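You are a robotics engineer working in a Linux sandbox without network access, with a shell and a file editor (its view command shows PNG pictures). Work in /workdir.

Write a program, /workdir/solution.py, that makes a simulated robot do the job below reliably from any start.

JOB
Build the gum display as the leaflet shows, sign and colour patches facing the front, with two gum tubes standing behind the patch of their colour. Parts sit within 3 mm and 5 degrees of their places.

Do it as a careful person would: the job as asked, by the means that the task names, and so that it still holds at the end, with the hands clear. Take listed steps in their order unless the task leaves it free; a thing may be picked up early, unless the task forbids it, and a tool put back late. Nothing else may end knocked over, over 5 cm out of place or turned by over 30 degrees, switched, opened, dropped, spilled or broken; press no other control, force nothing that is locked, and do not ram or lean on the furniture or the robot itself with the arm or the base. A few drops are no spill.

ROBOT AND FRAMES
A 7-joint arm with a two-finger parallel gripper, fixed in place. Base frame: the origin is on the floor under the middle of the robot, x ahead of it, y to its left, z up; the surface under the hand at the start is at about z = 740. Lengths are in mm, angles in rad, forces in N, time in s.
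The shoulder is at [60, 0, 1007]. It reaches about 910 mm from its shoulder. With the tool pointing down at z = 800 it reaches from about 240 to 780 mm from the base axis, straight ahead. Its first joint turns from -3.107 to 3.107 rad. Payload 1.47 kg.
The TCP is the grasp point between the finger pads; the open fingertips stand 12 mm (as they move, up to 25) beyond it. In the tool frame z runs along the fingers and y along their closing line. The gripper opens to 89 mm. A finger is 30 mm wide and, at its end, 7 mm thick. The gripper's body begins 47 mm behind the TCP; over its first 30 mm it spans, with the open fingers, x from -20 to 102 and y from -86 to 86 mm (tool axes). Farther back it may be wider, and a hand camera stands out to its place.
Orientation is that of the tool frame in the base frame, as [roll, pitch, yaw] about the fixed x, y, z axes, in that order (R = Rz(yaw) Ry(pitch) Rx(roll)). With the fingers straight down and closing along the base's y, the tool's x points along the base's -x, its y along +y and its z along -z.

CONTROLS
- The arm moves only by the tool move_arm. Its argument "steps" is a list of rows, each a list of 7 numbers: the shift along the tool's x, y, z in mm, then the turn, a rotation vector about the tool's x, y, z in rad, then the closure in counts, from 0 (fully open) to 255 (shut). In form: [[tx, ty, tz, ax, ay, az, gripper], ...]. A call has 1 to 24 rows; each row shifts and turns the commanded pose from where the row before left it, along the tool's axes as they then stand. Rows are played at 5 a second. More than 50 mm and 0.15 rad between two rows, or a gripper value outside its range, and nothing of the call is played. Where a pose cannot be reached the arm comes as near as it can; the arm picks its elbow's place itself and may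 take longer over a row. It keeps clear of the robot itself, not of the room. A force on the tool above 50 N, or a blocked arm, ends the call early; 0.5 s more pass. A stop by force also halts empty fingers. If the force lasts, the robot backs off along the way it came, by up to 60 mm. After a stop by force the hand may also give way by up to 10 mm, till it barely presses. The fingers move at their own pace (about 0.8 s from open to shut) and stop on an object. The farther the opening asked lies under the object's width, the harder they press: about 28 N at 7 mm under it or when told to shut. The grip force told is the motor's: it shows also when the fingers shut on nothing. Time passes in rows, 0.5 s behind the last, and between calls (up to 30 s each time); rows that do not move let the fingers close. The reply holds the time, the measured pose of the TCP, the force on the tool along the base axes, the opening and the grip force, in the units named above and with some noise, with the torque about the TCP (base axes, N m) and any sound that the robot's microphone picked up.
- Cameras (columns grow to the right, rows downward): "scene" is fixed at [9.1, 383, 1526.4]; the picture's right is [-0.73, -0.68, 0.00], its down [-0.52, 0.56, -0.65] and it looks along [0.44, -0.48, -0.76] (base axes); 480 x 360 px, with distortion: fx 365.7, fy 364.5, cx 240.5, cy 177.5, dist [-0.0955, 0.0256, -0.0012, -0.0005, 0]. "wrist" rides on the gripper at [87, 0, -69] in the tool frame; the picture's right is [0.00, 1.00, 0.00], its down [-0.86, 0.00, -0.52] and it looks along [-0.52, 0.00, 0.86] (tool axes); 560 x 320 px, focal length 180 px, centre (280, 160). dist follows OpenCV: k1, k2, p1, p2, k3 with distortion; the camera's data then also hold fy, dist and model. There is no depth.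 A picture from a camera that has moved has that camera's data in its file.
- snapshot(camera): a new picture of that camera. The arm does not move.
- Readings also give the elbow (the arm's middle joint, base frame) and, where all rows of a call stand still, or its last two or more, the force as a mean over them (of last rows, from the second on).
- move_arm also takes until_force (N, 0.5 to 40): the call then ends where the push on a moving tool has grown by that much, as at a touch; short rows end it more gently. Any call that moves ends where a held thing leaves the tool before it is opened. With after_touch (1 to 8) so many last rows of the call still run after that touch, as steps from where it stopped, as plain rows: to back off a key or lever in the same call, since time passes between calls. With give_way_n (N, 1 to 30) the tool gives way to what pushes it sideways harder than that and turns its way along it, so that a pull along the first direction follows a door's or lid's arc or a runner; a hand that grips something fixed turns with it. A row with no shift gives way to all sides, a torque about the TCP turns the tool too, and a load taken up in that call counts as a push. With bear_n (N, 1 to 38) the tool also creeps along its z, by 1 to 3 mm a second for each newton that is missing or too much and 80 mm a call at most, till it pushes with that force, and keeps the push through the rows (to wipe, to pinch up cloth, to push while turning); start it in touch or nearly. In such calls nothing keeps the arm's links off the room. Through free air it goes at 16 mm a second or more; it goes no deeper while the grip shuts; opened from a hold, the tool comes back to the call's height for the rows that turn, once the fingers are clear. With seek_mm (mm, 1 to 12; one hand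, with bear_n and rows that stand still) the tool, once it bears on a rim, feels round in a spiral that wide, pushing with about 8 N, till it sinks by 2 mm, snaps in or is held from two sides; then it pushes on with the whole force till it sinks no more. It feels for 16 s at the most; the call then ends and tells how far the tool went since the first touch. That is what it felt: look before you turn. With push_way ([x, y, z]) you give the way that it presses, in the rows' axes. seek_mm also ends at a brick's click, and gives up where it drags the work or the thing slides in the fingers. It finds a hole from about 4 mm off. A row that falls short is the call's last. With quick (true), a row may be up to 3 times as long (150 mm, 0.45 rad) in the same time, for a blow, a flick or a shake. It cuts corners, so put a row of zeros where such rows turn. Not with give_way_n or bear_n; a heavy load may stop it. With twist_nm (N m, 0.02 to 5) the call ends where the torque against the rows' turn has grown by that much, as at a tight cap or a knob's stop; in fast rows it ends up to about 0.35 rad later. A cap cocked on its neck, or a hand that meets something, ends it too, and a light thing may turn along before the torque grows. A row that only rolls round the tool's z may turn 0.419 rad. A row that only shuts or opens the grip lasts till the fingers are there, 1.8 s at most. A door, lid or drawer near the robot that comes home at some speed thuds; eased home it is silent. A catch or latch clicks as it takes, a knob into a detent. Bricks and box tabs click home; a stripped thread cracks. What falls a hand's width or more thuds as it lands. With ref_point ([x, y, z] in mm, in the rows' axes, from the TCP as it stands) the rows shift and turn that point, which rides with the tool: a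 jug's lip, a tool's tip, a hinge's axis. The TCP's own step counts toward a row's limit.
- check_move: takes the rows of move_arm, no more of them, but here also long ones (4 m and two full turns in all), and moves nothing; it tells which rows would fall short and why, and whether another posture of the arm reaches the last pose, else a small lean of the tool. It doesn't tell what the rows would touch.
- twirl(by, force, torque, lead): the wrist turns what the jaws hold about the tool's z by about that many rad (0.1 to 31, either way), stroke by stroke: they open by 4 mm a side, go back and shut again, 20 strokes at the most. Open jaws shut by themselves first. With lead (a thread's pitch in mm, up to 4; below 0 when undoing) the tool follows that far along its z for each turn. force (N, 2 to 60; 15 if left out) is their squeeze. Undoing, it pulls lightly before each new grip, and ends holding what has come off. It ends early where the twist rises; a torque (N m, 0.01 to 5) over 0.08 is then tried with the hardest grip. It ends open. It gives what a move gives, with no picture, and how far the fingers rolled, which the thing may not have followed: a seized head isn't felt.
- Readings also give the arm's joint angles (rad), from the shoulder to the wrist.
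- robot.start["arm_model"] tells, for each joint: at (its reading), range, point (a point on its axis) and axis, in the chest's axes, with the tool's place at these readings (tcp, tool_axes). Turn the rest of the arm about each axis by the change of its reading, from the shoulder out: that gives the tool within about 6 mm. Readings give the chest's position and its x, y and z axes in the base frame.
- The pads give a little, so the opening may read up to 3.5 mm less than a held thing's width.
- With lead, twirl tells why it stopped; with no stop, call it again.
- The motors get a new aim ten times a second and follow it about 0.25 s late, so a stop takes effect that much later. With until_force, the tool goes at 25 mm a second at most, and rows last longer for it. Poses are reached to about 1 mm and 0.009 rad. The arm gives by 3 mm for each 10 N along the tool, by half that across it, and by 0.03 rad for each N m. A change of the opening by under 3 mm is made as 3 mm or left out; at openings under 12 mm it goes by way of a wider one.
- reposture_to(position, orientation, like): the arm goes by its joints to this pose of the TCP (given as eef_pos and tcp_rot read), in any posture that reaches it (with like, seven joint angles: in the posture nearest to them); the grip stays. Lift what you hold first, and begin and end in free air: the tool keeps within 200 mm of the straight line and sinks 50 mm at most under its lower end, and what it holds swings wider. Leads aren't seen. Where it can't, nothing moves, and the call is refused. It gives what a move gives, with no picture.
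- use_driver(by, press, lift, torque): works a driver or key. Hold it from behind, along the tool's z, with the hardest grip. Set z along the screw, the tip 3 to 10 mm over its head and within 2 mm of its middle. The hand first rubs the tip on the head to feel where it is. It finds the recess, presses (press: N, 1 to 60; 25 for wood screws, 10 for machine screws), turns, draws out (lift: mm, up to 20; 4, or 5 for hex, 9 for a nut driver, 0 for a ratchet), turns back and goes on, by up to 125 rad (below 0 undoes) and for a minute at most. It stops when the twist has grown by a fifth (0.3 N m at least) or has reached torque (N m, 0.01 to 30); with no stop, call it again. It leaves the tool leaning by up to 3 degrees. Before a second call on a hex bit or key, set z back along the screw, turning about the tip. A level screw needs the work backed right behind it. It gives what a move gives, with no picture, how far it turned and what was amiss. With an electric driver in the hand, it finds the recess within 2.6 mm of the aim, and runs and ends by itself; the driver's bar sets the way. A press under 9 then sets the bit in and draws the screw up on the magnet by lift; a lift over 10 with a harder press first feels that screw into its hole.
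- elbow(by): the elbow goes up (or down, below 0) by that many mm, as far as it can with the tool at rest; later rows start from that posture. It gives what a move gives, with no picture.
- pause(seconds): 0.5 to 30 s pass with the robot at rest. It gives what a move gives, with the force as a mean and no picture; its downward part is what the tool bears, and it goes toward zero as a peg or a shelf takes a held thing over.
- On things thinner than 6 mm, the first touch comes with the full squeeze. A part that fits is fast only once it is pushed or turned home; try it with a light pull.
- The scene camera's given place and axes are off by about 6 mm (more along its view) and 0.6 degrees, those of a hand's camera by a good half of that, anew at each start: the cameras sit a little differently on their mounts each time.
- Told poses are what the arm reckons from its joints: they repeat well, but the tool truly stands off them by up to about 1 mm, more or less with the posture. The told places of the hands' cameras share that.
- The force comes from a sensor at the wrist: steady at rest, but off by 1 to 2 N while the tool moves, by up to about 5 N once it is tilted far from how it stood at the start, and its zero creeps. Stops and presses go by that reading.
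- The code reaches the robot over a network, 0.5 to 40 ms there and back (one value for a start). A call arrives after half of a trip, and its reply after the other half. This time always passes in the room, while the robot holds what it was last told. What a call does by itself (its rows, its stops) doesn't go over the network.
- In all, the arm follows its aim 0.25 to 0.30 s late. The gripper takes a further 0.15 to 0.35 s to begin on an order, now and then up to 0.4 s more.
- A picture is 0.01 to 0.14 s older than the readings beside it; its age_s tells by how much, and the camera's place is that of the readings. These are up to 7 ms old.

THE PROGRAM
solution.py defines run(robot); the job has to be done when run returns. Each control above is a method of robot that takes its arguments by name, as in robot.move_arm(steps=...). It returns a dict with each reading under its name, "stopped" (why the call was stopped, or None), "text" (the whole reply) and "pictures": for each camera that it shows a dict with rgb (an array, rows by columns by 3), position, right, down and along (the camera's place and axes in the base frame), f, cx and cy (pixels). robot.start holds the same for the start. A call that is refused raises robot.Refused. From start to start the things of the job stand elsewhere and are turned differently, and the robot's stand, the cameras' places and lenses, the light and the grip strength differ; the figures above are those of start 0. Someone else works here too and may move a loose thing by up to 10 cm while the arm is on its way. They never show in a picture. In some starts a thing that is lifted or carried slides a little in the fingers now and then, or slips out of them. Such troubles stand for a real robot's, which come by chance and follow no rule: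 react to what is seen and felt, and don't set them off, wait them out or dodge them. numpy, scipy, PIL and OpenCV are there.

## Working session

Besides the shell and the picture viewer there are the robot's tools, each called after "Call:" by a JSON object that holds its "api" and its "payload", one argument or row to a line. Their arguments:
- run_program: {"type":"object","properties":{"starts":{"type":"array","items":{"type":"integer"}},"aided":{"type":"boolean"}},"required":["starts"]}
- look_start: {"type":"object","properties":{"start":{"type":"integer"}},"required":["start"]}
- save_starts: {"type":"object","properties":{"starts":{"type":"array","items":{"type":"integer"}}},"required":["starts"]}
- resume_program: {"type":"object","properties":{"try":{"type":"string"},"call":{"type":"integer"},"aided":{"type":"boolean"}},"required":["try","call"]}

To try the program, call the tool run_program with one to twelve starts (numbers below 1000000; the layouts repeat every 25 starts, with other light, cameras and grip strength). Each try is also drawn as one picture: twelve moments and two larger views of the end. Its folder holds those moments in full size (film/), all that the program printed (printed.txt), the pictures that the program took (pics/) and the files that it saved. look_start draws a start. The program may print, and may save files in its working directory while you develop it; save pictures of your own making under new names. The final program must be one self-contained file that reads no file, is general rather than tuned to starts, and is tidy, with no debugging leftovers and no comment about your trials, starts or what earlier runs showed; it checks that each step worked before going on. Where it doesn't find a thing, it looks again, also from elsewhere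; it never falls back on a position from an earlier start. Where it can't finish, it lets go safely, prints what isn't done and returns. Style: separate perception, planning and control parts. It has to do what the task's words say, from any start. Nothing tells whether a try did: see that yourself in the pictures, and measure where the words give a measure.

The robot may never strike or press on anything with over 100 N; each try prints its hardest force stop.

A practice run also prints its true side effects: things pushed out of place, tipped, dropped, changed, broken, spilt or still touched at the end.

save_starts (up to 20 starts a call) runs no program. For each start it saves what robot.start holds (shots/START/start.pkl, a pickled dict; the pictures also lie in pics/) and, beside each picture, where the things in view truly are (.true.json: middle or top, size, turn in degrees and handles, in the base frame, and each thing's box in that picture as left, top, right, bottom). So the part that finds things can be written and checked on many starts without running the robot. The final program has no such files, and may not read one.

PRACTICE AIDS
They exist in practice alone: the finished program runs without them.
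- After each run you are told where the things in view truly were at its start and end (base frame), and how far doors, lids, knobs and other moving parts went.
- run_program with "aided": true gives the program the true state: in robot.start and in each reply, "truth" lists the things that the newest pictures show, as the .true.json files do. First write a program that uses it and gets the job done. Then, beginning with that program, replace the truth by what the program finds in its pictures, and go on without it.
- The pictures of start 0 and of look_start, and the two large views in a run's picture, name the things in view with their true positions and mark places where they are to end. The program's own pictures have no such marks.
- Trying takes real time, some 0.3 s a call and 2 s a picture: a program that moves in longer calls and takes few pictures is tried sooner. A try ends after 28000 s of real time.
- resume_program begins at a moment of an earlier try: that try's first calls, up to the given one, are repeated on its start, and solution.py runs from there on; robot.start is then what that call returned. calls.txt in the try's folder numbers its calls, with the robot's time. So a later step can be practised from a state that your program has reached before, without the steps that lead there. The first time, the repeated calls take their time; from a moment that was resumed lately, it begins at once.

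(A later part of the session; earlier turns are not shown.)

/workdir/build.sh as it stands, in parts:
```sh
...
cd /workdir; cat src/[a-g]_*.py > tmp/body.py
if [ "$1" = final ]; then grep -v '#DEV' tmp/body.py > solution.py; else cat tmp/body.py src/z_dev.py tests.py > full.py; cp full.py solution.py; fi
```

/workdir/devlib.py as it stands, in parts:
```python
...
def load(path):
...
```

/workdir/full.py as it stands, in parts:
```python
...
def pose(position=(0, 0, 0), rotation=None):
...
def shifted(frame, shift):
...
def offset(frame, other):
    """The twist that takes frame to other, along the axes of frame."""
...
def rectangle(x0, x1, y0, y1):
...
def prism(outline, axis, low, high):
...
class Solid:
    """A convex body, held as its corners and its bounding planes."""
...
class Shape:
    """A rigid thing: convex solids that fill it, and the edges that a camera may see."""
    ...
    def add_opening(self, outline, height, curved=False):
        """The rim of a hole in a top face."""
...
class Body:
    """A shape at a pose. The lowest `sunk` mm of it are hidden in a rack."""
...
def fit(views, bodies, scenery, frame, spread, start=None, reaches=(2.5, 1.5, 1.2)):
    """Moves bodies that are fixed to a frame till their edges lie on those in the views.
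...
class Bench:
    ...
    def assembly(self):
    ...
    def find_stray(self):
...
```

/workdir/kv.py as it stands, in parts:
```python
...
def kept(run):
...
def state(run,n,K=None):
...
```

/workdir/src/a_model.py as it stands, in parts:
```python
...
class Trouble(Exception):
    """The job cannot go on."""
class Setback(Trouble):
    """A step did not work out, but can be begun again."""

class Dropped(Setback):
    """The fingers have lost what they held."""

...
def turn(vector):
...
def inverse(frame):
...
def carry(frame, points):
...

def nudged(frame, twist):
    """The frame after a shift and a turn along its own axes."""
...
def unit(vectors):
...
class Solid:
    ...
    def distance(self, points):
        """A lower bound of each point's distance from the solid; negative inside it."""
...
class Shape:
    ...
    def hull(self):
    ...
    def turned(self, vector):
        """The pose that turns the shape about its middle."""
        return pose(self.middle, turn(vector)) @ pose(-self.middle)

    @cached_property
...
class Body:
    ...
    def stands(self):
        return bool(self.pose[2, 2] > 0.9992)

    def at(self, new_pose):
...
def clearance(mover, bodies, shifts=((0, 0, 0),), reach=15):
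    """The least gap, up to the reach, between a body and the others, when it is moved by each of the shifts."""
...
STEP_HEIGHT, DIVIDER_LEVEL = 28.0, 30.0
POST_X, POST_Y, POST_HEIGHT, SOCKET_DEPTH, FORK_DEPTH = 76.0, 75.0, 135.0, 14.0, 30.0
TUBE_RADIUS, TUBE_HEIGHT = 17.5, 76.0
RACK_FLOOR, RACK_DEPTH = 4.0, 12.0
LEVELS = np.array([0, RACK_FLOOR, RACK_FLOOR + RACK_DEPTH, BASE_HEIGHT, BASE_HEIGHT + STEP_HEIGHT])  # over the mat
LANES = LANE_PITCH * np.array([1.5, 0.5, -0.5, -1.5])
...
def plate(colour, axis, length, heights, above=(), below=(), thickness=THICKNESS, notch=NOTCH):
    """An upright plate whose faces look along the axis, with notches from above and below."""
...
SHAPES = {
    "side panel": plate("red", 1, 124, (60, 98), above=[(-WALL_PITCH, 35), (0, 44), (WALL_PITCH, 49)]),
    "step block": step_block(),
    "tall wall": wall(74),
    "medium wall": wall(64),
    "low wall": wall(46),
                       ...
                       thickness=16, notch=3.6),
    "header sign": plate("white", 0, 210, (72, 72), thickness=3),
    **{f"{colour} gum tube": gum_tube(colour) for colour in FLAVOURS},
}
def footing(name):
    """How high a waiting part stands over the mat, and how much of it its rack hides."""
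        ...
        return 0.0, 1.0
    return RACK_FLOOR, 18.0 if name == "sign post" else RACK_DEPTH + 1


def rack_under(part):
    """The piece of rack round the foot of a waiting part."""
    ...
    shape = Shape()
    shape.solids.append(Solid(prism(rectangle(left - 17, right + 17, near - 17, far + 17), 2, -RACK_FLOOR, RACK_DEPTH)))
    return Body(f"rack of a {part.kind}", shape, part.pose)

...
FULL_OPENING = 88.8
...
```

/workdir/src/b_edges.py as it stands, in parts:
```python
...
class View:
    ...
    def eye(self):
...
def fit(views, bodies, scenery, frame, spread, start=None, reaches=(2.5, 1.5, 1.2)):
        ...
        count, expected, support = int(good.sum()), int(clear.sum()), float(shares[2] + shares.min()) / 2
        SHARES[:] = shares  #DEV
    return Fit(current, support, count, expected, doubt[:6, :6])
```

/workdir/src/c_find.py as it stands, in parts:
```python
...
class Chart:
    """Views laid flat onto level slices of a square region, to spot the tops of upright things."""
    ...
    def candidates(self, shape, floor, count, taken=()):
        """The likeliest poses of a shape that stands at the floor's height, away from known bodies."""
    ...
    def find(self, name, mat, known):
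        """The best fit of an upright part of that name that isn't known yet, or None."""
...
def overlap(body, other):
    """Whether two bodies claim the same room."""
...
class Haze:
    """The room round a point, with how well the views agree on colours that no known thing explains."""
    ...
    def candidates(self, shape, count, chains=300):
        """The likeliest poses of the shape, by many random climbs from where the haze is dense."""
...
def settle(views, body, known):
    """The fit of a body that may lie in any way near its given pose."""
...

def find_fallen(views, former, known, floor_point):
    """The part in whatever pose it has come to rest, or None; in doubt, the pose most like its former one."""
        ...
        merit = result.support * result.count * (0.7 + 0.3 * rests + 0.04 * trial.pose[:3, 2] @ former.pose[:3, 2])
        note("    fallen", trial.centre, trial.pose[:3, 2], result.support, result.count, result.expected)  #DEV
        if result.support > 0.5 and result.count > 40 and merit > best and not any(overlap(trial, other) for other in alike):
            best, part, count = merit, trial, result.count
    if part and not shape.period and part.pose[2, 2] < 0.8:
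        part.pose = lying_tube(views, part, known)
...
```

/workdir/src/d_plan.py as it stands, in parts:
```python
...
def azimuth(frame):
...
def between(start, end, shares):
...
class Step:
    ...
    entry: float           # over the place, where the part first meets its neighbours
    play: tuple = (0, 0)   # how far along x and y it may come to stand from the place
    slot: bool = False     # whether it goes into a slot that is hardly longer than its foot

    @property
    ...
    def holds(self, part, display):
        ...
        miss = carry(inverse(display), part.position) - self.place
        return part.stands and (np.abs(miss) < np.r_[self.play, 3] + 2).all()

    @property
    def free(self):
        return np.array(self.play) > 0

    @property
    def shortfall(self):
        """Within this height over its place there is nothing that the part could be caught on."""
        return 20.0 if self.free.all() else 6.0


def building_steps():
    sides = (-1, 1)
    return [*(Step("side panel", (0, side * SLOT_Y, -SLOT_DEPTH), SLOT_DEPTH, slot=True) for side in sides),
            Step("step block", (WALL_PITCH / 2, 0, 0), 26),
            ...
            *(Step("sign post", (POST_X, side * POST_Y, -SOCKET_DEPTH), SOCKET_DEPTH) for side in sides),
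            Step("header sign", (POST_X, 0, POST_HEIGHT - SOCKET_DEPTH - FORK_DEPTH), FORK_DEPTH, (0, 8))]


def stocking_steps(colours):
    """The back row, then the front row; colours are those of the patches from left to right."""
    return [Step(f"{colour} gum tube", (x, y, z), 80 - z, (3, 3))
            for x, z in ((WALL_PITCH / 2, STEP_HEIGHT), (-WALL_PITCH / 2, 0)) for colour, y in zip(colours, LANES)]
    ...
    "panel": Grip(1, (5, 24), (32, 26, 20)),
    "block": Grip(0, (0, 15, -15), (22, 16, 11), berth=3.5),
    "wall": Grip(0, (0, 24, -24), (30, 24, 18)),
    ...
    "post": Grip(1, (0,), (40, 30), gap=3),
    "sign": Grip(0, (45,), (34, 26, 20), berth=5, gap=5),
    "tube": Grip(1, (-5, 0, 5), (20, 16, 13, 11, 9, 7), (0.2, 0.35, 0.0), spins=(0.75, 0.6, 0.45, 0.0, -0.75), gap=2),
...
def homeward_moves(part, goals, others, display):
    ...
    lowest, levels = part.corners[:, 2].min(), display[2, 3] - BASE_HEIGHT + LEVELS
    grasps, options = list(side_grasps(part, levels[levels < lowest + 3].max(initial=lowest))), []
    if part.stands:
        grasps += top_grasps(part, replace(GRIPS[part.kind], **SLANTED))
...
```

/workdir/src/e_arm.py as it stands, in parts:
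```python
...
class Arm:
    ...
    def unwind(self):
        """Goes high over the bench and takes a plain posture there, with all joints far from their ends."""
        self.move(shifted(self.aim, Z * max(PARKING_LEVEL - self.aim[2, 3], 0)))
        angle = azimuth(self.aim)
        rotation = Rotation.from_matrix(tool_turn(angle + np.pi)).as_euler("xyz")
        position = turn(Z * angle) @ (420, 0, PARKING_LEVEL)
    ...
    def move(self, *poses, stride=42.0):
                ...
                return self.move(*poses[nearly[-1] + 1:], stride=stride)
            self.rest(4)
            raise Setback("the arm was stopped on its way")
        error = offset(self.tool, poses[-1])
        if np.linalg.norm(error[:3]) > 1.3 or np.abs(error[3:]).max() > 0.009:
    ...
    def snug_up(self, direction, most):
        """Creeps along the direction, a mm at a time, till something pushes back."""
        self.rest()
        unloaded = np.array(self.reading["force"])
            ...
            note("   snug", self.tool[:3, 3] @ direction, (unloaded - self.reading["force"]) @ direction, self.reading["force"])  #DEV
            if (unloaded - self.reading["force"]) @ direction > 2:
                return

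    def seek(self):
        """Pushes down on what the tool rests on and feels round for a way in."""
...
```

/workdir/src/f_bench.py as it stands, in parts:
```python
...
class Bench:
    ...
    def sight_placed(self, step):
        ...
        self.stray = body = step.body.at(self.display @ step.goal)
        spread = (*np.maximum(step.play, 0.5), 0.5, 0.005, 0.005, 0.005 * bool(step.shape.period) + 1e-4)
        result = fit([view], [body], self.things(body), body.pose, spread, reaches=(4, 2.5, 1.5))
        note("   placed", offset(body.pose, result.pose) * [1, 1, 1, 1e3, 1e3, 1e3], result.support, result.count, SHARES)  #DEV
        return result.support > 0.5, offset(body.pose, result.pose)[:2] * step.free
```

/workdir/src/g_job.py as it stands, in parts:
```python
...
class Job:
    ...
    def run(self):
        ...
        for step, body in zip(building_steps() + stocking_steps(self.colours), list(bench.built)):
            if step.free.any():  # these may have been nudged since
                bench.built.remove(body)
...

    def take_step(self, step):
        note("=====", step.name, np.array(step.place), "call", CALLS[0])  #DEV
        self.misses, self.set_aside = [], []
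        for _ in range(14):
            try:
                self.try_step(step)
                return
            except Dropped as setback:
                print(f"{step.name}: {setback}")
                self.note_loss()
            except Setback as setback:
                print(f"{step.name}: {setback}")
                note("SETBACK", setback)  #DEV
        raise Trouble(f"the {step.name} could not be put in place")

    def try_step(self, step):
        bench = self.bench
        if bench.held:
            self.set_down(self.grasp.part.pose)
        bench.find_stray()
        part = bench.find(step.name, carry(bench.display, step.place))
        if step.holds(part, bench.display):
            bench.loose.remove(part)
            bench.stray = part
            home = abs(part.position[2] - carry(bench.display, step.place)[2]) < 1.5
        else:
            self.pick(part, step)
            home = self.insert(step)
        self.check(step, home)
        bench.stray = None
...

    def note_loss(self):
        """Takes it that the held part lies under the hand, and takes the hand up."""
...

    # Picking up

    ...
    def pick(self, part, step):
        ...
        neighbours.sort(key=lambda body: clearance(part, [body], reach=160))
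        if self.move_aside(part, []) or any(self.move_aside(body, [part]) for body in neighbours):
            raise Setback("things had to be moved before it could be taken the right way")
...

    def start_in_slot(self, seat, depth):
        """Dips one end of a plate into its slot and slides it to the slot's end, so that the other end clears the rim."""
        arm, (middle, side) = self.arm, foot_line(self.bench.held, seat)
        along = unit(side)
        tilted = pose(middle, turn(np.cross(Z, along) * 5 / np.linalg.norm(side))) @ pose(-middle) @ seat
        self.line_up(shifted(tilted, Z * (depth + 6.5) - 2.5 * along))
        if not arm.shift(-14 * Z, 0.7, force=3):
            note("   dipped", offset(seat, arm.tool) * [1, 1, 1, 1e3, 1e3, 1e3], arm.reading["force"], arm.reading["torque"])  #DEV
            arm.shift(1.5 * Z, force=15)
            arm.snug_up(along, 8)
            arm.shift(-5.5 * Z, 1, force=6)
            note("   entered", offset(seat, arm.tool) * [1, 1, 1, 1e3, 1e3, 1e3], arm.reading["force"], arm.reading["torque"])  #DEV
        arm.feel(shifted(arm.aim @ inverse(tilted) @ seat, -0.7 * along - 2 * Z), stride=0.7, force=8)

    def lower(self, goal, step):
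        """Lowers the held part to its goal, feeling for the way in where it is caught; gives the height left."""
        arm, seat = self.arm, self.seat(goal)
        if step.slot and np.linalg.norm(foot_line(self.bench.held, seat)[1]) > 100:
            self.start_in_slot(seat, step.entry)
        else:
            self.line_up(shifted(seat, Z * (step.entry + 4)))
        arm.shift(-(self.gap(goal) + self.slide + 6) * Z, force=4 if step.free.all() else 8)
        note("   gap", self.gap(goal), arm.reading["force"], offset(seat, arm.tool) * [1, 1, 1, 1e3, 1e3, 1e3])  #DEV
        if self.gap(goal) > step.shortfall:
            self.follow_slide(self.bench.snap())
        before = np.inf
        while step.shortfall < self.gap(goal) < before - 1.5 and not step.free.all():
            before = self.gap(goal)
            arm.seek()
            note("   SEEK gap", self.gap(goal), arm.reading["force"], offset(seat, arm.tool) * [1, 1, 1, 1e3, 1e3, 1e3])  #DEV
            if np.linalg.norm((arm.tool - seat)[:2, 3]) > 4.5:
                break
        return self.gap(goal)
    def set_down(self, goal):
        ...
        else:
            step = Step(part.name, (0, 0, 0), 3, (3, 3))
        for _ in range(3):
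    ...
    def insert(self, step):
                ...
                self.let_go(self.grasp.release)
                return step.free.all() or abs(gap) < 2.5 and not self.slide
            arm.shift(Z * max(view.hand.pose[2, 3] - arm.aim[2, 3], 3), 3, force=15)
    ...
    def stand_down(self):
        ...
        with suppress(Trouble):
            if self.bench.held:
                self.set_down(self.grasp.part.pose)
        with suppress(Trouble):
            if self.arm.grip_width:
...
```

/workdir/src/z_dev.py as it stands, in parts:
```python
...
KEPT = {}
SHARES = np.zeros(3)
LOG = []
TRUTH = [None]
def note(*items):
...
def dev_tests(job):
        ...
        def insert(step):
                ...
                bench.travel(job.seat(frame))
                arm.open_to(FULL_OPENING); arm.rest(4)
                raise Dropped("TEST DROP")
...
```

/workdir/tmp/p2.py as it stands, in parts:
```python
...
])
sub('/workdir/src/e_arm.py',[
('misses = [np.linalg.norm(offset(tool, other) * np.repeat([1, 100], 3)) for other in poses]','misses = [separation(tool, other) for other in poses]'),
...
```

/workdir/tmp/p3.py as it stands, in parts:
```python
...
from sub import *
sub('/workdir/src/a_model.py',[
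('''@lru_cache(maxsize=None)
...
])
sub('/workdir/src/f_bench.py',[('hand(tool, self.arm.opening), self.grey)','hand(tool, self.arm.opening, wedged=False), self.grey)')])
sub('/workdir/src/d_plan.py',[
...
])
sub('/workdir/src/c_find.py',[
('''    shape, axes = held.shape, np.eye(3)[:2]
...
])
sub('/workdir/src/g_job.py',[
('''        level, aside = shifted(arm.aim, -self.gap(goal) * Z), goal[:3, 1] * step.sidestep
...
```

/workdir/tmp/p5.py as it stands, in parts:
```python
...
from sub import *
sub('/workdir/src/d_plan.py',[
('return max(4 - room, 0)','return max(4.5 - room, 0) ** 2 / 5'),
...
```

```bash
cd /workdir && export OMP_NUM_THREADS=1; python3 - <<'E'
from kv import *
run='runs/036_start15'; K=kept(run)
V=[state(run,n,K)[0] for n in (591,594,597,600,604,608)]; k=K[597]
R=[p for n,p in k['racks'] if 'post' in n]; mid=pose((R[0][:3,3]+R[1][:3,3])/2,R[0][:3,:3]); print(mid[:3,3],k['display'][2,3]-22)
sh=Shape('white'); sh.solids.append(Solid(prism(rectangle(-20,20,-60,60),2,-10,0)))
for s in (-1,1): sh.add_opening(rectangle(-6.6,6.6,40*s-8.6,40*s+8.6),0)
for z in (8,12,16,18,20,22):
    f=shifted(mid,z*Z); r=fit(V,[Body('h',sh,f,-5)],[],f,(2,2,4,1e-4,1e-4,.02),reaches=(4,2.5,1.5,1.2)); print(z,offset(mid,r.pose)[:3],r.support,r.count)
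E
```

```text
[392.96 442.28 752.07] 748.2048189508182
8 [ 0.43 -0.28 17.53] 0.725 47
12 [ 0.42 -0.28 17.61] 0.725 47
16 [ 0.4  -0.29 17.68] 0.725 47
18 [ 0.39 -0.29 17.71] 0.725 47
20 [ 0.39 -0.3  17.76] 0.725 47
22 [ 0.38 -0.3  17.8 ] 0.725 47
```

```bash
cd /workdir && export OMP_NUM_THREADS=1 OPENBLAS_NUM_THREADS=1; python3 - <<'E'
from sub import *
sub('src/a_model.py',[
("POST_X, POST_Y, POST_HEIGHT, SOCKET_DEPTH, FORK_DEPTH = 76.0, 75.0, 135.0, 14.0, 30.0\n",
 "POST_X, POST_Y, POST_HEIGHT, SOCKET_DEPTH = 76.0, 75.0, 135.0, 14.0\nFORK_DEPTH, SIGN_NOTCH = 18.0, 12.0\n"),
("""    "header sign": plate("white", 0, 210, (72, 72), thickness=3),
""","""    "header sign": plate("white", 0, 210, (72, 72), below=[(-POST_Y, SIGN_NOTCH), (POST_Y, SIGN_NOTCH)],
                         thickness=3, notch=16.6),
"""),
("RACK_FLOOR, RACK_DEPTH = 4.0, 12.0\n","RACK_FLOOR, RACK_DEPTH, POST_RACK_DEPTH = 4.0, 12.0, 18.0\n"),
("""    return RACK_FLOOR, 18.0 if name == "sign post" else RACK_DEPTH + 1
""","""    return RACK_FLOOR, 1 + (POST_RACK_DEPTH if name == "sign post" else RACK_DEPTH)
"""),
("""    shape.solids.append(Solid(prism(rectangle(left - 17, right + 17, near - 17, far + 17), 2, -RACK_FLOOR, RACK_DEPTH)))
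""","""    outline = rectangle(left - 17, right + 17, near - 17, far + 17)
    shape.solids.append(Solid(prism(outline, 2, -RACK_FLOOR, footing(part.name)[1] - 1)))
""")])
sub('src/d_plan.py',[
("""            Step("header sign", (POST_X, 0, POST_HEIGHT - SOCKET_DEPTH - FORK_DEPTH), FORK_DEPTH, (0, 8))]
""","""            Step("header sign", (POST_X, 0, POST_HEIGHT - SOCKET_DEPTH - overlap), overlap, shortfall=24)]
"""),
("""    sides = (-1, 1)
    return [*(Step("side""","""    sides, overlap = (-1, 1), FORK_DEPTH + SIGN_NOTCH
    return [*(Step("side""")])
sub('src/b_edges.py',[
("""        SHARES[:] = shares  #DEV
""","""        SHARES[:] = shares  #DEV
        EXTRA[:] = trust[good].sum(), trust[clear].sum()  #DEV
""")])
sub('src/z_dev.py',[("SHARES = np.zeros(3)\n","SHARES = np.zeros(3)\nEXTRA = np.zeros(2)\n")])
sub('src/c_find.py',[("""result.support, result.count, result.expected)  #DEV
        if result.support > 0.5""","""result.support, result.count, result.expected, EXTRA[0], EXTRA[1], int(rests))  #DEV
        if result.support > 0.5""")])
sub('src/d_plan.py',[
("""    play: tuple = (0, 0)   # how far along x and y it may come to stand from the place
    slot: bool = False     # whether it goes into a slot that is hardly longer than its foot
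""","""    play: float = 0.0      # how far from the place it may come to stand; 0 if it is held there
    shortfall: float = 6.0  # within this height over the place it may be let go
    slot: bool = False     # whether it goes into a slot that is hardly longer than its foot
"""),
("""        return part.stands and (np.abs(miss) < np.r_[self.play, 3] + 2).all()

    @property
    def free(self):
        return np.array(self.play) > 0

    @property
    def shortfall(self):
        \"\"\"Within this height over its place there is nothing that the part could be caught on.\"\"\"
        return 20.0 if self.free.all() else 6.0
""","""        return part.stands and (np.abs(miss) < (self.play + 2, self.play + 2, 5)).all()
"""),
("(x, y, z), 80 - z, (3, 3))","(x, y, z), 80 - z, play=3, shortfall=20)"),
('''"sign": Grip(0, (45,),''','''"sign": Grip(0, (0, 24),'''),
])
sub('src/f_bench.py',[
("spread = (*np.maximum(step.play, 0.5), 0.5, 0.005","spread = (*[max(step.play, 0.5)] * 2, 0.5, 0.005"),
("offset(body.pose, result.pose)[:2] * step.free","offset(body.pose, result.pose)[:2] * bool(step.play)"),
])
s=open('src/g_job.py').read()
s=s.replace("step.free.any()","step.play").replace("return step.free.all() or","return bool(step.play) or").replace("step.free.all()","step.play").replace("Step(part.name, (0, 0, 0), 3, (3, 3))","Step(part.name, (0, 0, 0), 3, play=3, shortfall=20)")
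open('src/g_job.py','w').write(s)
E
grep -n "free\b" src/*.py | grep -v '"""' ; ./build.sh
cat > t_fc.py <<'E'
from t_fb import *
import multiprocessing as mp
def job(e):
    r,sn,name,C,T,known=e
    K=kept(r); S=[state(r,n,K) for n in sn]; V=[s[0] for s in S]; _,b,l,k=S[-1]
    nm={"panel": "side panel", "divider": "lane divider", "post": "sign post", "sign": "header sign", "wall": "low wall"}
    racks=[rack_under(Body(nm[n.split()[-1]],SHAPES[nm[n.split()[-1]]],p)) for n,p in k.get('racks',[])]
    A=sum(np.eye(3)-np.outer(v.place[:3,2],v.place[:3,2]) for v in V); pt=np.linalg.solve(A,sum((np.eye(3)-np.outer(v.place[:3,2],v.place[:3,2]))@v.eye for v in V))
    pt[2]=k['display'][2,3]-22
    former=Body(name,SHAPES[name],k['stray'][1] if k['stray'] else pose())
    LOG.clear(); part=find_fallen(V,former,b+l+racks,pt)
    return r,sn,name,np.array([num(x) for x in LOG if 'fallen' in x]),T,known,part and (part.centre,part.pose[2,2])
if __name__=='__main__':
    E=[e for e in episodes() if len(e[1])==4 and (e[4] or e[2]=='header sign') and 'tube' not in e[2] and not (e[0].startswith('runs/027') and e[1][-1]>200)]
    E+=[e for e in episodes() if len(e[1])==4 and e[4] and 'tube' in e[2]][::4]
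    print(len(E),flush=True)
    with mp.Pool(2) as p: R=p.map(job,E,1)
    pickle.dump(R,open('tmp/fc.pkl','wb'))
E
time python3 t_fc.py
```

```text
src/g_job.py:161:            raise Setback("it did not come free")
103
real	5m33.983s
user	10m30.085s
sys	0m9.781s
```

```bash
cd /workdir && cat > t_fd.py <<'E'
import pickle,numpy as np,sys
R=pickle.load(open('tmp/fc.pkl','rb'))
# c: x y z ax ay az support count expected tg tc rests
M={'old':lambda c:c[6]*c[7]*(.7+.3*c[11]),
 's3':lambda c:c[6]**3*c[7]*c[11],
 't1':lambda c:(c[9]-1*(c[10]-c[9]))*c[11],
 't2':lambda c:(c[9]-2*(c[10]-c[9]))*c[11],
 'ts2':lambda c:c[9]*(c[9]/max(c[10],1))**2*c[11],
 'ts2s':lambda c:c[9]*(c[9]/max(c[10],1))**2*c[6]*c[11],
 'ts3s':lambda c:c[9]*(c[9]/max(c[10],1))**3*c[6]*c[11],
 'ts1s2':lambda c:c[9]*(c[9]/max(c[10],1))*c[6]**2*c[11],
 'ts':lambda c:c[9]*c[6]**3*c[11],
}
for key,m in M.items():
    ratios=[]
    for r,sn,name,C,T,known,part in R:
        C=[c for c in C if all(np.linalg.norm(c[:3]-q)>25 for q in known)]
        d=[min([np.linalg.norm(c[:3]-x['centre']) for x in T]+[99]) for c in C]
        good=[m(c) for c,e in zip(C,d) if e<4.5]; bad=[m(c) for c,e in zip(C,d) if e>6 and c[6]>.5 and c[7]>40]
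        if good and bad: ratios.append((max(bad)/max(max(good),1e-3),r[5:],sn[-1],name.split()[-1]))
    ratios.sort(reverse=True); print(key,[('%.2f'%x[0],*x[1:]) for x in ratios[:6]])
print()
for r,sn,name,C,T,known,part in R:
    C=[c for c in C if all(np.linalg.norm(c[:3]-q)>25 for q in known)]
    d=[min([np.linalg.norm(c[:3]-x['centre']) for x in T]+[99]) for c in C]
    good=[c for c,e in zip(C,d) if e<4.5]; bad=[(c,e) for c,e in zip(C,d) if e>=4.5 and c[6]>.5 and c[7]>40 and c[11]]
    g=max(good,key=M['ts2s'],default=None)
    if g is None or g[6]<.8 or not g[11]: print(r[5:],sn[-1],name,'good',None if g is None else g[6:],'bad',[(c[6:11].tolist(),round(e)) for c,e in sorted(bad,key=lambda x:-M['ts2s'](x[0]))[:1]])
E
python3 t_fd.py
```

```text
old [('1.68', '035_start6', 561, 'wall'), ('1.37', '035_start6', 664, 'wall'), ('1.00', '036_start15', 449, 'sign'), ('0.98', '036_start8', 600, 'post'), ('0.88', '036_start15', 535, 'sign'), ('0.87', '035_start6', 303, 'post')]
s3 [('34233.50', '036_start8', 569, 'post'), ('27355.58', '035_start6', 264, 'post'), ('1.26', '035_start6', 561, 'wall'), ('1.07', '035_start6', 664, 'wall'), ('0.79', '036_start8', 600, 'post'), ('0.78', '036_start15', 449, 'sign')]
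t1 [('19800.00', '036_start8', 569, 'post'), ('17780.00', '035_start6', 264, 'post'), ('1.85', '035_start6', 561, 'wall'), ('1.23', '035_start6', 664, 'wall'), ('1.14', '036_start8', 600, 'post'), ('0.97', '036_start15', 449, 'sign')]
t2 [('1910.00', '036_start8', 569, 'post'), ('1.38', '035_start6', 561, 'wall'), ('1.13', '036_start8', 600, 'post'), ('0.91', '035_start6', 664, 'wall'), ('0.64', '036_start15', 449, 'sign'), ('0.48', '035_start6', 303, 'post')]
ts2 [('17331.71', '036_start8', 569, 'post'), ('16664.19', '035_start6', 264, 'post'), ('1.68', '035_start6', 561, 'wall'), ('1.13', '036_start8', 600, 'post'), ('1.11', '035_start6', 664, 'wall'), ('0.86', '036_start15', 449, 'sign')]
ts2s [('12652.15', '036_start8', 569, 'post'), ('11331.65', '035_start6', 264, 'post'), ('1.45', '035_start6', 561, 'wall'), ('1.08', '036_start8', 600, 'post'), ('0.98', '035_start6', 664, 'wall'), ('0.76', '036_start15', 449, 'sign')]
ts3s [('8579.69', '036_start8', 569, 'post'), ('7247.27', '035_start6', 264, 'post'), ('1.25', '035_start6', 561, 'wall'), ('1.12', '036_start8', 600, 'post'), ('0.84', '035_start6', 664, 'wall'), ('0.63', '036_start15', 449, 'sign')]
ts1s2 [('13620.07', '036_start8', 569, 'post'), ('12048.15', '035_start6', 264, 'post'), ('1.46', '035_start6', 561, 'wall'), ('1.01', '035_start6', 664, 'wall'), ('0.93', '036_start8', 600, 'post'), ('0.81', '036_start15', 449, 'sign')]
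ts [('14662.05', '036_start8', 569, 'post'), ('12809.96', '035_start6', 264, 'post'), ('1.47', '035_start6', 561, 'wall'), ('1.04', '035_start6', 664, 'wall'), ('0.86', '036_start15', 449, 'sign'), ('0.80', '036_start8', 600, 'post')]

025_start16 141 step block good [  0.79 329.   415.    89.16 120.7    1.  ] bad []
025_start16 154 step block good [  0.72 330.   424.    89.29 121.45   1.  ] bad []
025_start16 168 step block good [  0.69 264.   377.    80.61 113.98   1.  ] bad []
025_start16 195 step block good [  0.63 120.   187.    43.1   63.15   1.  ] bad []
025_start16 209 step block good [  0.71 181.   228.    61.17  77.78   1.  ] bad []
025_start16 223 step block good [  0.74 255.   343.    68.82  96.88   1.  ] bad []
025_start16 255 step block good [ 0.68 11.   12.    3.91  4.66  1.  ] bad []
025_start16 282 step block good [ 0.64 57.   87.   26.09 39.41  1.  ] bad []
025_start16 379 step block good [  0.74 345.   427.    91.42 122.33   1.  ] bad []
025_start16 392 step block good [  0.71 273.   373.    84.42 112.54   1.  ] bad []
025_start16 431 step block good None bad []
025_start16 459 step block good None bad []
025_start16 473 step block good None bad []
025_start16 518 step block good None bad []
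028_start16 149 step block good [  0.77 348.   415.    92.37 120.91   1.  ] bad []
030_start19 329 lane divider good [  0.76 242.   283.    46.78  54.18   1.  ] bad [([0.65, 238.0, 318.0, 43.58, 63.38], 9)]
030_start19 456 lane divider good [  0.76 132.   144.    44.99  51.65   1.  ] bad [([0.51, 123.0, 240.0, 42.29, 84.29], 29)]
035_start0 614 side panel good None bad []
035_start0 627 side panel good None bad []
035_start0 784 tall wall good None bad []
035_start0 889 tall wall good None bad []
035_start0 904 tall wall good None bad []
035_start0 937 tall wall good None bad []
035_start0 970 tall wall good None bad []
035_start6 264 sign post good [  0.83 113.   135.    50.92  62.57   0.  ] bad [([0.68, 87.0, 124.0, 40.74, 63.7], 20)]
035_start6 377 tall wall good None bad []
035_start6 405 tall wall good None bad []
035_start6 438 tall wall good None bad []
035_start6 454 tall wall good None bad []
035_start6 467 tall wall good None bad [([0.82, 258.0, 288.0, 113.58, 135.49], 87)]
035_start6 480 tall wall good None bad [([0.9, 300.0, 316.0, 133.92, 144.49], 87)]
035_start6 510 tall wall good None bad []
036_start15 559 header sign good None bad []
036_start15 600 header sign good None bad []
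036_start15 614 header sign good None bad []
036_start15 629 header sign good None bad [([0.52, 137.0, 261.0, 29.77, 67.4], 99)]
036_start15 642 header sign good None bad []
036_start15 655 header sign good None bad []
036_start15 669 header sign good None bad [([0.57, 143.0, 247.0, 38.37, 62.32], 99)]
036_start15 682 header sign good None bad [([0.68, 89.0, 103.0, 16.74, 19.65], 12)]
036_start15 705 header sign good None bad []
036_start15 719 header sign good None bad []
036_start15 733 header sign good None bad []
036_start15 746 header sign good None bad [([0.61, 251.0, 404.0, 62.33, 119.84], 99)]
036_start8 569 sign post good [  0.92 118.   127.    51.34  58.19   0.  ] bad [([0.73, 88.0, 114.0, 37.69, 55.58], 22)]
036_start8 600 sign post good [  0.76  93.   109.    38.89  48.26   1.  ] bad [([0.68, 102.0, 119.0, 43.27, 51.66], 13)]
028_start3 686 orange gum tube good [  0.79 221.   271.    80.44 102.28   1.  ] bad []
```

```bash
cd /workdir && export OMP_NUM_THREADS=1 OPENBLAS_NUM_THREADS=1; python3 - <<'E'
from sub import *
sub('src/a_model.py',[
("""        return bool(self.pose[2, 2] > 0.9992)
""","""        \"\"\"Whether it is the right way up, if perhaps a little tilted.\"\"\"
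        return bool(self.pose[2, 2] > 0.98)
"""),
("""def nudged(frame, twist):""","""def swung(frame, pivot, vector):
    \"\"\"The frame after a turn about a point, both given in the outer frame.\"\"\"
    return pose(pivot, turn(vector)) @ pose(-pivot) @ frame


def nudged(frame, twist):"""),
("""        return pose(self.middle, turn(vector)) @ pose(-self.middle)
""","""        return swung(pose(), self.middle, vector)
"""),
])
sub('src/b_edges.py',[("""        EXTRA[:] = trust[good].sum(), trust[clear].sum()  #DEV
""","")])
between('src/c_find.py',"def find_fallen(","    if part and not shape.period and part.pose[2, 2] < 0.8:",'''def supported(body, others, floor):
    """Whether the body rests on the floor or touches one of the others."""
    corners = body.corners
    gaps = [other.shape.hull.distance(carry(inverse(other.pose), corners)).min() for other in others]
    return min(gaps + [corners[:, 2].min() - floor, clearance(body, others)]) < 5


def find_fallen(views, former, known, floor_point):
    """The part in whatever pose it has come to rest, or None; in doubt, the pose most like its former one."""
    shape, best, part, count = former.shape, 0.0, None, 0
    colours = [shape.colour] + ["teal"] * (former.kind == "sign")
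    kin = [body for body in known if body.kind == former.kind]
    alike = [body for body in kin if body.shape.colour == shape.colour]
    guesses = [former.pose] + [rack.pose for rack in kin if not rack.shape.colour]
    guesses += Haze(views, colours, known, floor_point).candidates(shape, 10)
    chart = Chart(views, floor_point, Haze.RADIUS)
    for level in LEVELS[1:]:
        guesses += chart.candidates(shape, floor_point[2] + level - 2, 1, alike)
    for guess in guesses:
        if guess[2, 2] < -0.5 and former.kind in ("tube", "block"):  # their outlines have no up and down
            guess = guess @ shape.turned(np.pi * X)
        result = settle(views, Body(former.name, shape, guess), known)
        trial = Body(former.name, shape, result.pose @ pose(-shape.middle))
        merit = result.support ** 3 * result.count * (1 + 0.04 * trial.pose[:3, 2] @ former.pose[:3, 2])
        note("    fallen", trial.centre, trial.pose[:3, 2], result.support, result.count, result.expected)  #DEV
        if result.support > 0.62 and result.count > 40 and merit > best:
            if supported(trial, known, floor_point[2]) and not any(overlap(trial, other) for other in alike):
                best, part, count = merit, trial, result.count
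''')
sub('src/c_find.py',[('''former.kind in ("tube", "block"):  # their outlines have no up and down''','''former.kind in ("tube", "block", "sign"):  # their outlines hardly have an up and down''')])
sub('src/z_dev.py',[("EXTRA = np.zeros(2)\n","")])
sub('src/d_plan.py',[
("return part.stands and (np.abs(miss)","return part.pose[2, 2] > 0.9992 and (np.abs(miss)"),
("(22, 16, 11), berth=3.5)","(22, 16, 11, 4.5), berth=3.5)"),
("""    grasps, options = list(side_grasps(part, levels[levels < lowest + 3].max(initial=lowest))), []
""","""    floors = [levels[levels < lowest + 3].max(initial=lowest)]
    floors += [top for body in others if lowest + 3 < (top := body.corners[:, 2].max()) < part.corners[:, 2].max() - 4
               and clearance(part, [body]) < 15][:1]
    grasps, options = [grasp for floor in floors for grasp in side_grasps(part, floor)], []
"""),
])
sub('src/e_arm.py',[
("""        self.move(shifted(self.aim, Z * max(PARKING_LEVEL - self.aim[2, 3], 0)))
        angle = azimuth(self.aim)
""","""        angle, rise = azimuth(self.aim), Z * max(PARKING_LEVEL - self.aim[2, 3], 0)
        share = next((share for share in (1, 0.6, 0.3) if self.reaches(shifted(self.aim, share * rise))), 0)
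        inward = turn(Z * angle) @ X * -120 * (share < 1)  # a stretched arm has to draw in on its way up
        self.move(shifted(self.aim, share * rise), shifted(self.aim, rise + inward))
"""),
("""        \"\"\"Creeps along the direction, a mm at a time, till something pushes back.\"\"\"
""","""        \"\"\"Creeps along the direction, a mm at a time, till something pushes back; False if nothing does.\"\"\"
"""),
("""@ direction > 2:
                return
""","""@ direction > 2:
                return True
        return False
"""),
("""            self.rest(4)
            raise Setback("the arm was stopped on its way")
""","""            setback = Bump("the arm met something") if self.reading["stopped"] else Setback("the arm fell short")
            self.rest(4)
            raise setback
"""),
])
sub('src/a_model.py',[('''class Dropped(Setback):''','''class Bump(Setback):
    """The arm has met something where free air was expected."""


class Dropped(Setback):''')])
between('src/g_job.py',"    def start_in_slot(","        arm.shift(-(self.gap(goal) + self.slide + 6)",'''    def start_in_slot(self, seat, depth):
        """Dips one end of a plate into its slot, slides it to the slot's end and lets the other end follow.

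        An end that comes down on the rim is tried again a little to either side. False if that doesn't help."""
        arm, (middle, side) = self.arm, foot_line(self.bench.held, seat)
        along, length = unit(side), np.linalg.norm(side)
        tilted = swung(seat, middle, np.cross(Z, along) * 5 / length)
        swings = np.outer((0, 1.1, -1.1, 2.2, -2.2, 0), Z / length)
        for swing in swings:
            self.line_up(shifted(swung(tilted, middle - side / 2, swing), Z * (depth + 6.5) - 2.5 * along))
            entered = arm.shift(-14 * Z, 0.7, force=3)
            note("   dipped", offset(seat, arm.tool) * [1, 1, 1, 1e3, 1e3, 1e3], arm.reading["force"], arm.reading["torque"])  #DEV
            if entered or arm.shift(1.5 * Z, force=15) and arm.snug_up(along, 8):
                break
        snug = arm.aim
        for swing in swings[:-1]:
            if not entered:
                arm.feel(swung(snug, middle + side / 2, swing), force=15)
                entered = arm.shift(-5.5 * Z, 1, force=3) or snug[2, 3] - arm.tool[2, 3] > 4
                note("   entered", offset(seat, arm.tool) * [1, 1, 1, 1e3, 1e3, 1e3], arm.reading["force"], arm.reading["torque"])  #DEV
        if entered:
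            arm.feel(shifted(arm.aim @ inverse(tilted) @ seat, -0.7 * along - 2 * Z), stride=0.7, force=8)
        return entered

    def lower(self, goal, step):
        """Lowers the held part to its goal, feeling for the way in where it is caught; gives the height left."""
        arm, seat = self.arm, self.seat(goal)
        if not step.slot or np.linalg.norm(foot_line(self.bench.held, seat)[1]) < 100:
            self.line_up(shifted(seat, Z * (step.entry + 4)))
        elif not self.start_in_slot(seat, step.entry):
            return step.entry
''')
between('src/g_job.py',"    def take_step(","    def try_step(",'''    def take_step(self, step):
        note("=====", step.name, np.array(step.place), "call", CALLS[0])  #DEV
        self.misses, self.set_aside, setbacks = [], [], []
        while len(setbacks) < 14 and sum(isinstance(setback, Bump) for setback in setbacks) < 3:
            try:
                if setbacks:
                    self.start_afresh()
                self.try_step(step)
                return
            except Setback as setback:
                print(f"{step.name}: {setback}")
                note("SETBACK", setback)  #DEV
                setbacks.append(setback)
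        raise Trouble(f"the {step.name} could not be put in place")

    def start_afresh(self):
        """After a setback: frees the hand, takes it up, and looks for what has left it."""
        arm, bench = self.arm, self.bench
        if bench.held and arm.grip_width:
            self.set_down(self.grasp.part.pose)
        elif bench.held:
            note("DROPPED at", arm.tool[:3, 3], "from", self.grasp.part.position)  #DEV
            part = bench.held.at(arm.tool @ bench.held.pose)
            bench.held, bench.stray = None, part.at(shifted(part.pose, Z * (bench.mat - part.corners[:, 2].min())))
            arm.shift(40 * Z, 10, force=10)
        arm.unwind()
        bench.find_stray()

''')
between('src/g_job.py',"    def note_loss(","    # Picking up","")
sub('src/g_job.py',[("""        if bench.held:
            self.set_down(self.grasp.part.pose)
        bench.find_stray()
        part = bench.find(""","""        part = bench.find("""),
("""any(self.move_aside(body, [part]) for body in neighbours)""","""any(self.move_aside(body, [part, bench.assembly()[0]]) for body in neighbours)"""),
("""            if self.bench.held:
                self.set_down(self.grasp.part.pose)
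        with""","""            if self.bench.held and self.arm.grip_width:
                self.set_down(self.grasp.part.pose)
        with"""),
])
sub('src/z_dev.py',[("arm.open_to(FULL_OPENING); arm.rest(4)","arm.open_to(FULL_OPENING); arm.rest(4)")])
E
grep -n "Dropped" src/*.py; ./build.sh; cat t_tm2.py
```

```text
src/a_model.py:33:class Dropped(Setback):
src/e_arm.py:74:                raise Dropped("it slipped out of the fingers")
src/z_dev.py:52:                raise Dropped("TEST DROP")
from t_tm import *
run='runs/027_start0'
part,known,k=moves(run,[78,81,84,87],'sign post')
G=list(side_grasps(part,k["display"][2,3]-22)); print(len(G))
for c,g in sorted(G,key=lambda x:x[0])[:4]:
    print(round(c,2),g.hold[:3,3],round(g.width),g.tool[:3,2],g.tool[:3,1],'bench',clear_of_bench(g.tool,g.opening,k['display']),'room',round(arm_room(g.tool,g.opening,known,k['display']),1),'own',round(clearance(hand(g.tool,g.opening),[part]),1), round(hand(g.tool,g.opening).corners[:,2].min()-k['display'][2,3]+22,1))
part,known,k=moves(run,[106,109,112,115],'side panel')
G=list(side_grasps(part,k["display"][2,3]-22)); print(len(G))
for c,g in sorted(G,key=lambda x:x[0])[:4]:
    print(round(c,2),g.hold[:3,3],round(g.width),g.tool[:3,2],g.tool[:3,1],'bench',clear_of_bench(g.tool,g.opening,k['display']),'room',round(arm_room(g.tool,g.opening,known,k['display']),1),'own',round(clearance(hand(g.tool,g.opening),[part]),1), round(hand(g.tool,g.opening).corners[:,2].min()-k['display'][2,3]+22,1))
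part,known,k=moves(run,[134,137,140,143],'tall wall')
```

```bash
cd /workdir && ls && wc -l src/*.py && cat tests.py && cat build.sh
```

```text
ab.py
ba1.py
ba2.py
ba3.py
ba4.py
build.sh
devfit.py
devlib.py
dv.py
exp1.py
exp2.py
exp3.py
full.py
head_dev.py
kv.py
montage.py
pairs.py
pics
rs.py
runs
shots
solution.py
src
start0
sub.py
t_a.py
t_base.py
t_bias.py
t_c.py
t_d.py
t_e.py
t_f.py
t_fa.py
t_fb.py
t_fc.py
t_fd.py
t_g.py
t_held.py
t_ov.py
t_p.py
t_pa.py
t_pb.py
t_pl.py
t_plan.py
t_s.py
t_s2.py
t_sl.py
t_sl2.py
t_sl3.py
t_sl4.py
t_sl5.py
t_sl6.py
t_sl7.py
t_sl8.py
t_survey.py
t_tm.py
t_tm2.py
t_tu.py
t_tv.py
t_v.py
t_x.py
t_z.py
tests.py
tmp
   483 src/a_model.py
   276 src/b_edges.py
   335 src/c_find.py
   372 src/d_plan.py
   176 src/e_arm.py
   286 src/f_bench.py
   358 src/g_job.py
    79 src/z_dev.py
  2365 total
TESTS = []
#!/bin/bash
# dev build: full.py (with notes) -> solution.py ; "./build.sh final" strips the notes
cd /workdir; cat src/[a-g]_*.py > tmp/body.py
if [ "$1" = final ]; then grep -v '#DEV' tmp/body.py > solution.py; else cat tmp/body.py src/z_dev.py tests.py > full.py; cp full.py solution.py; fi
```

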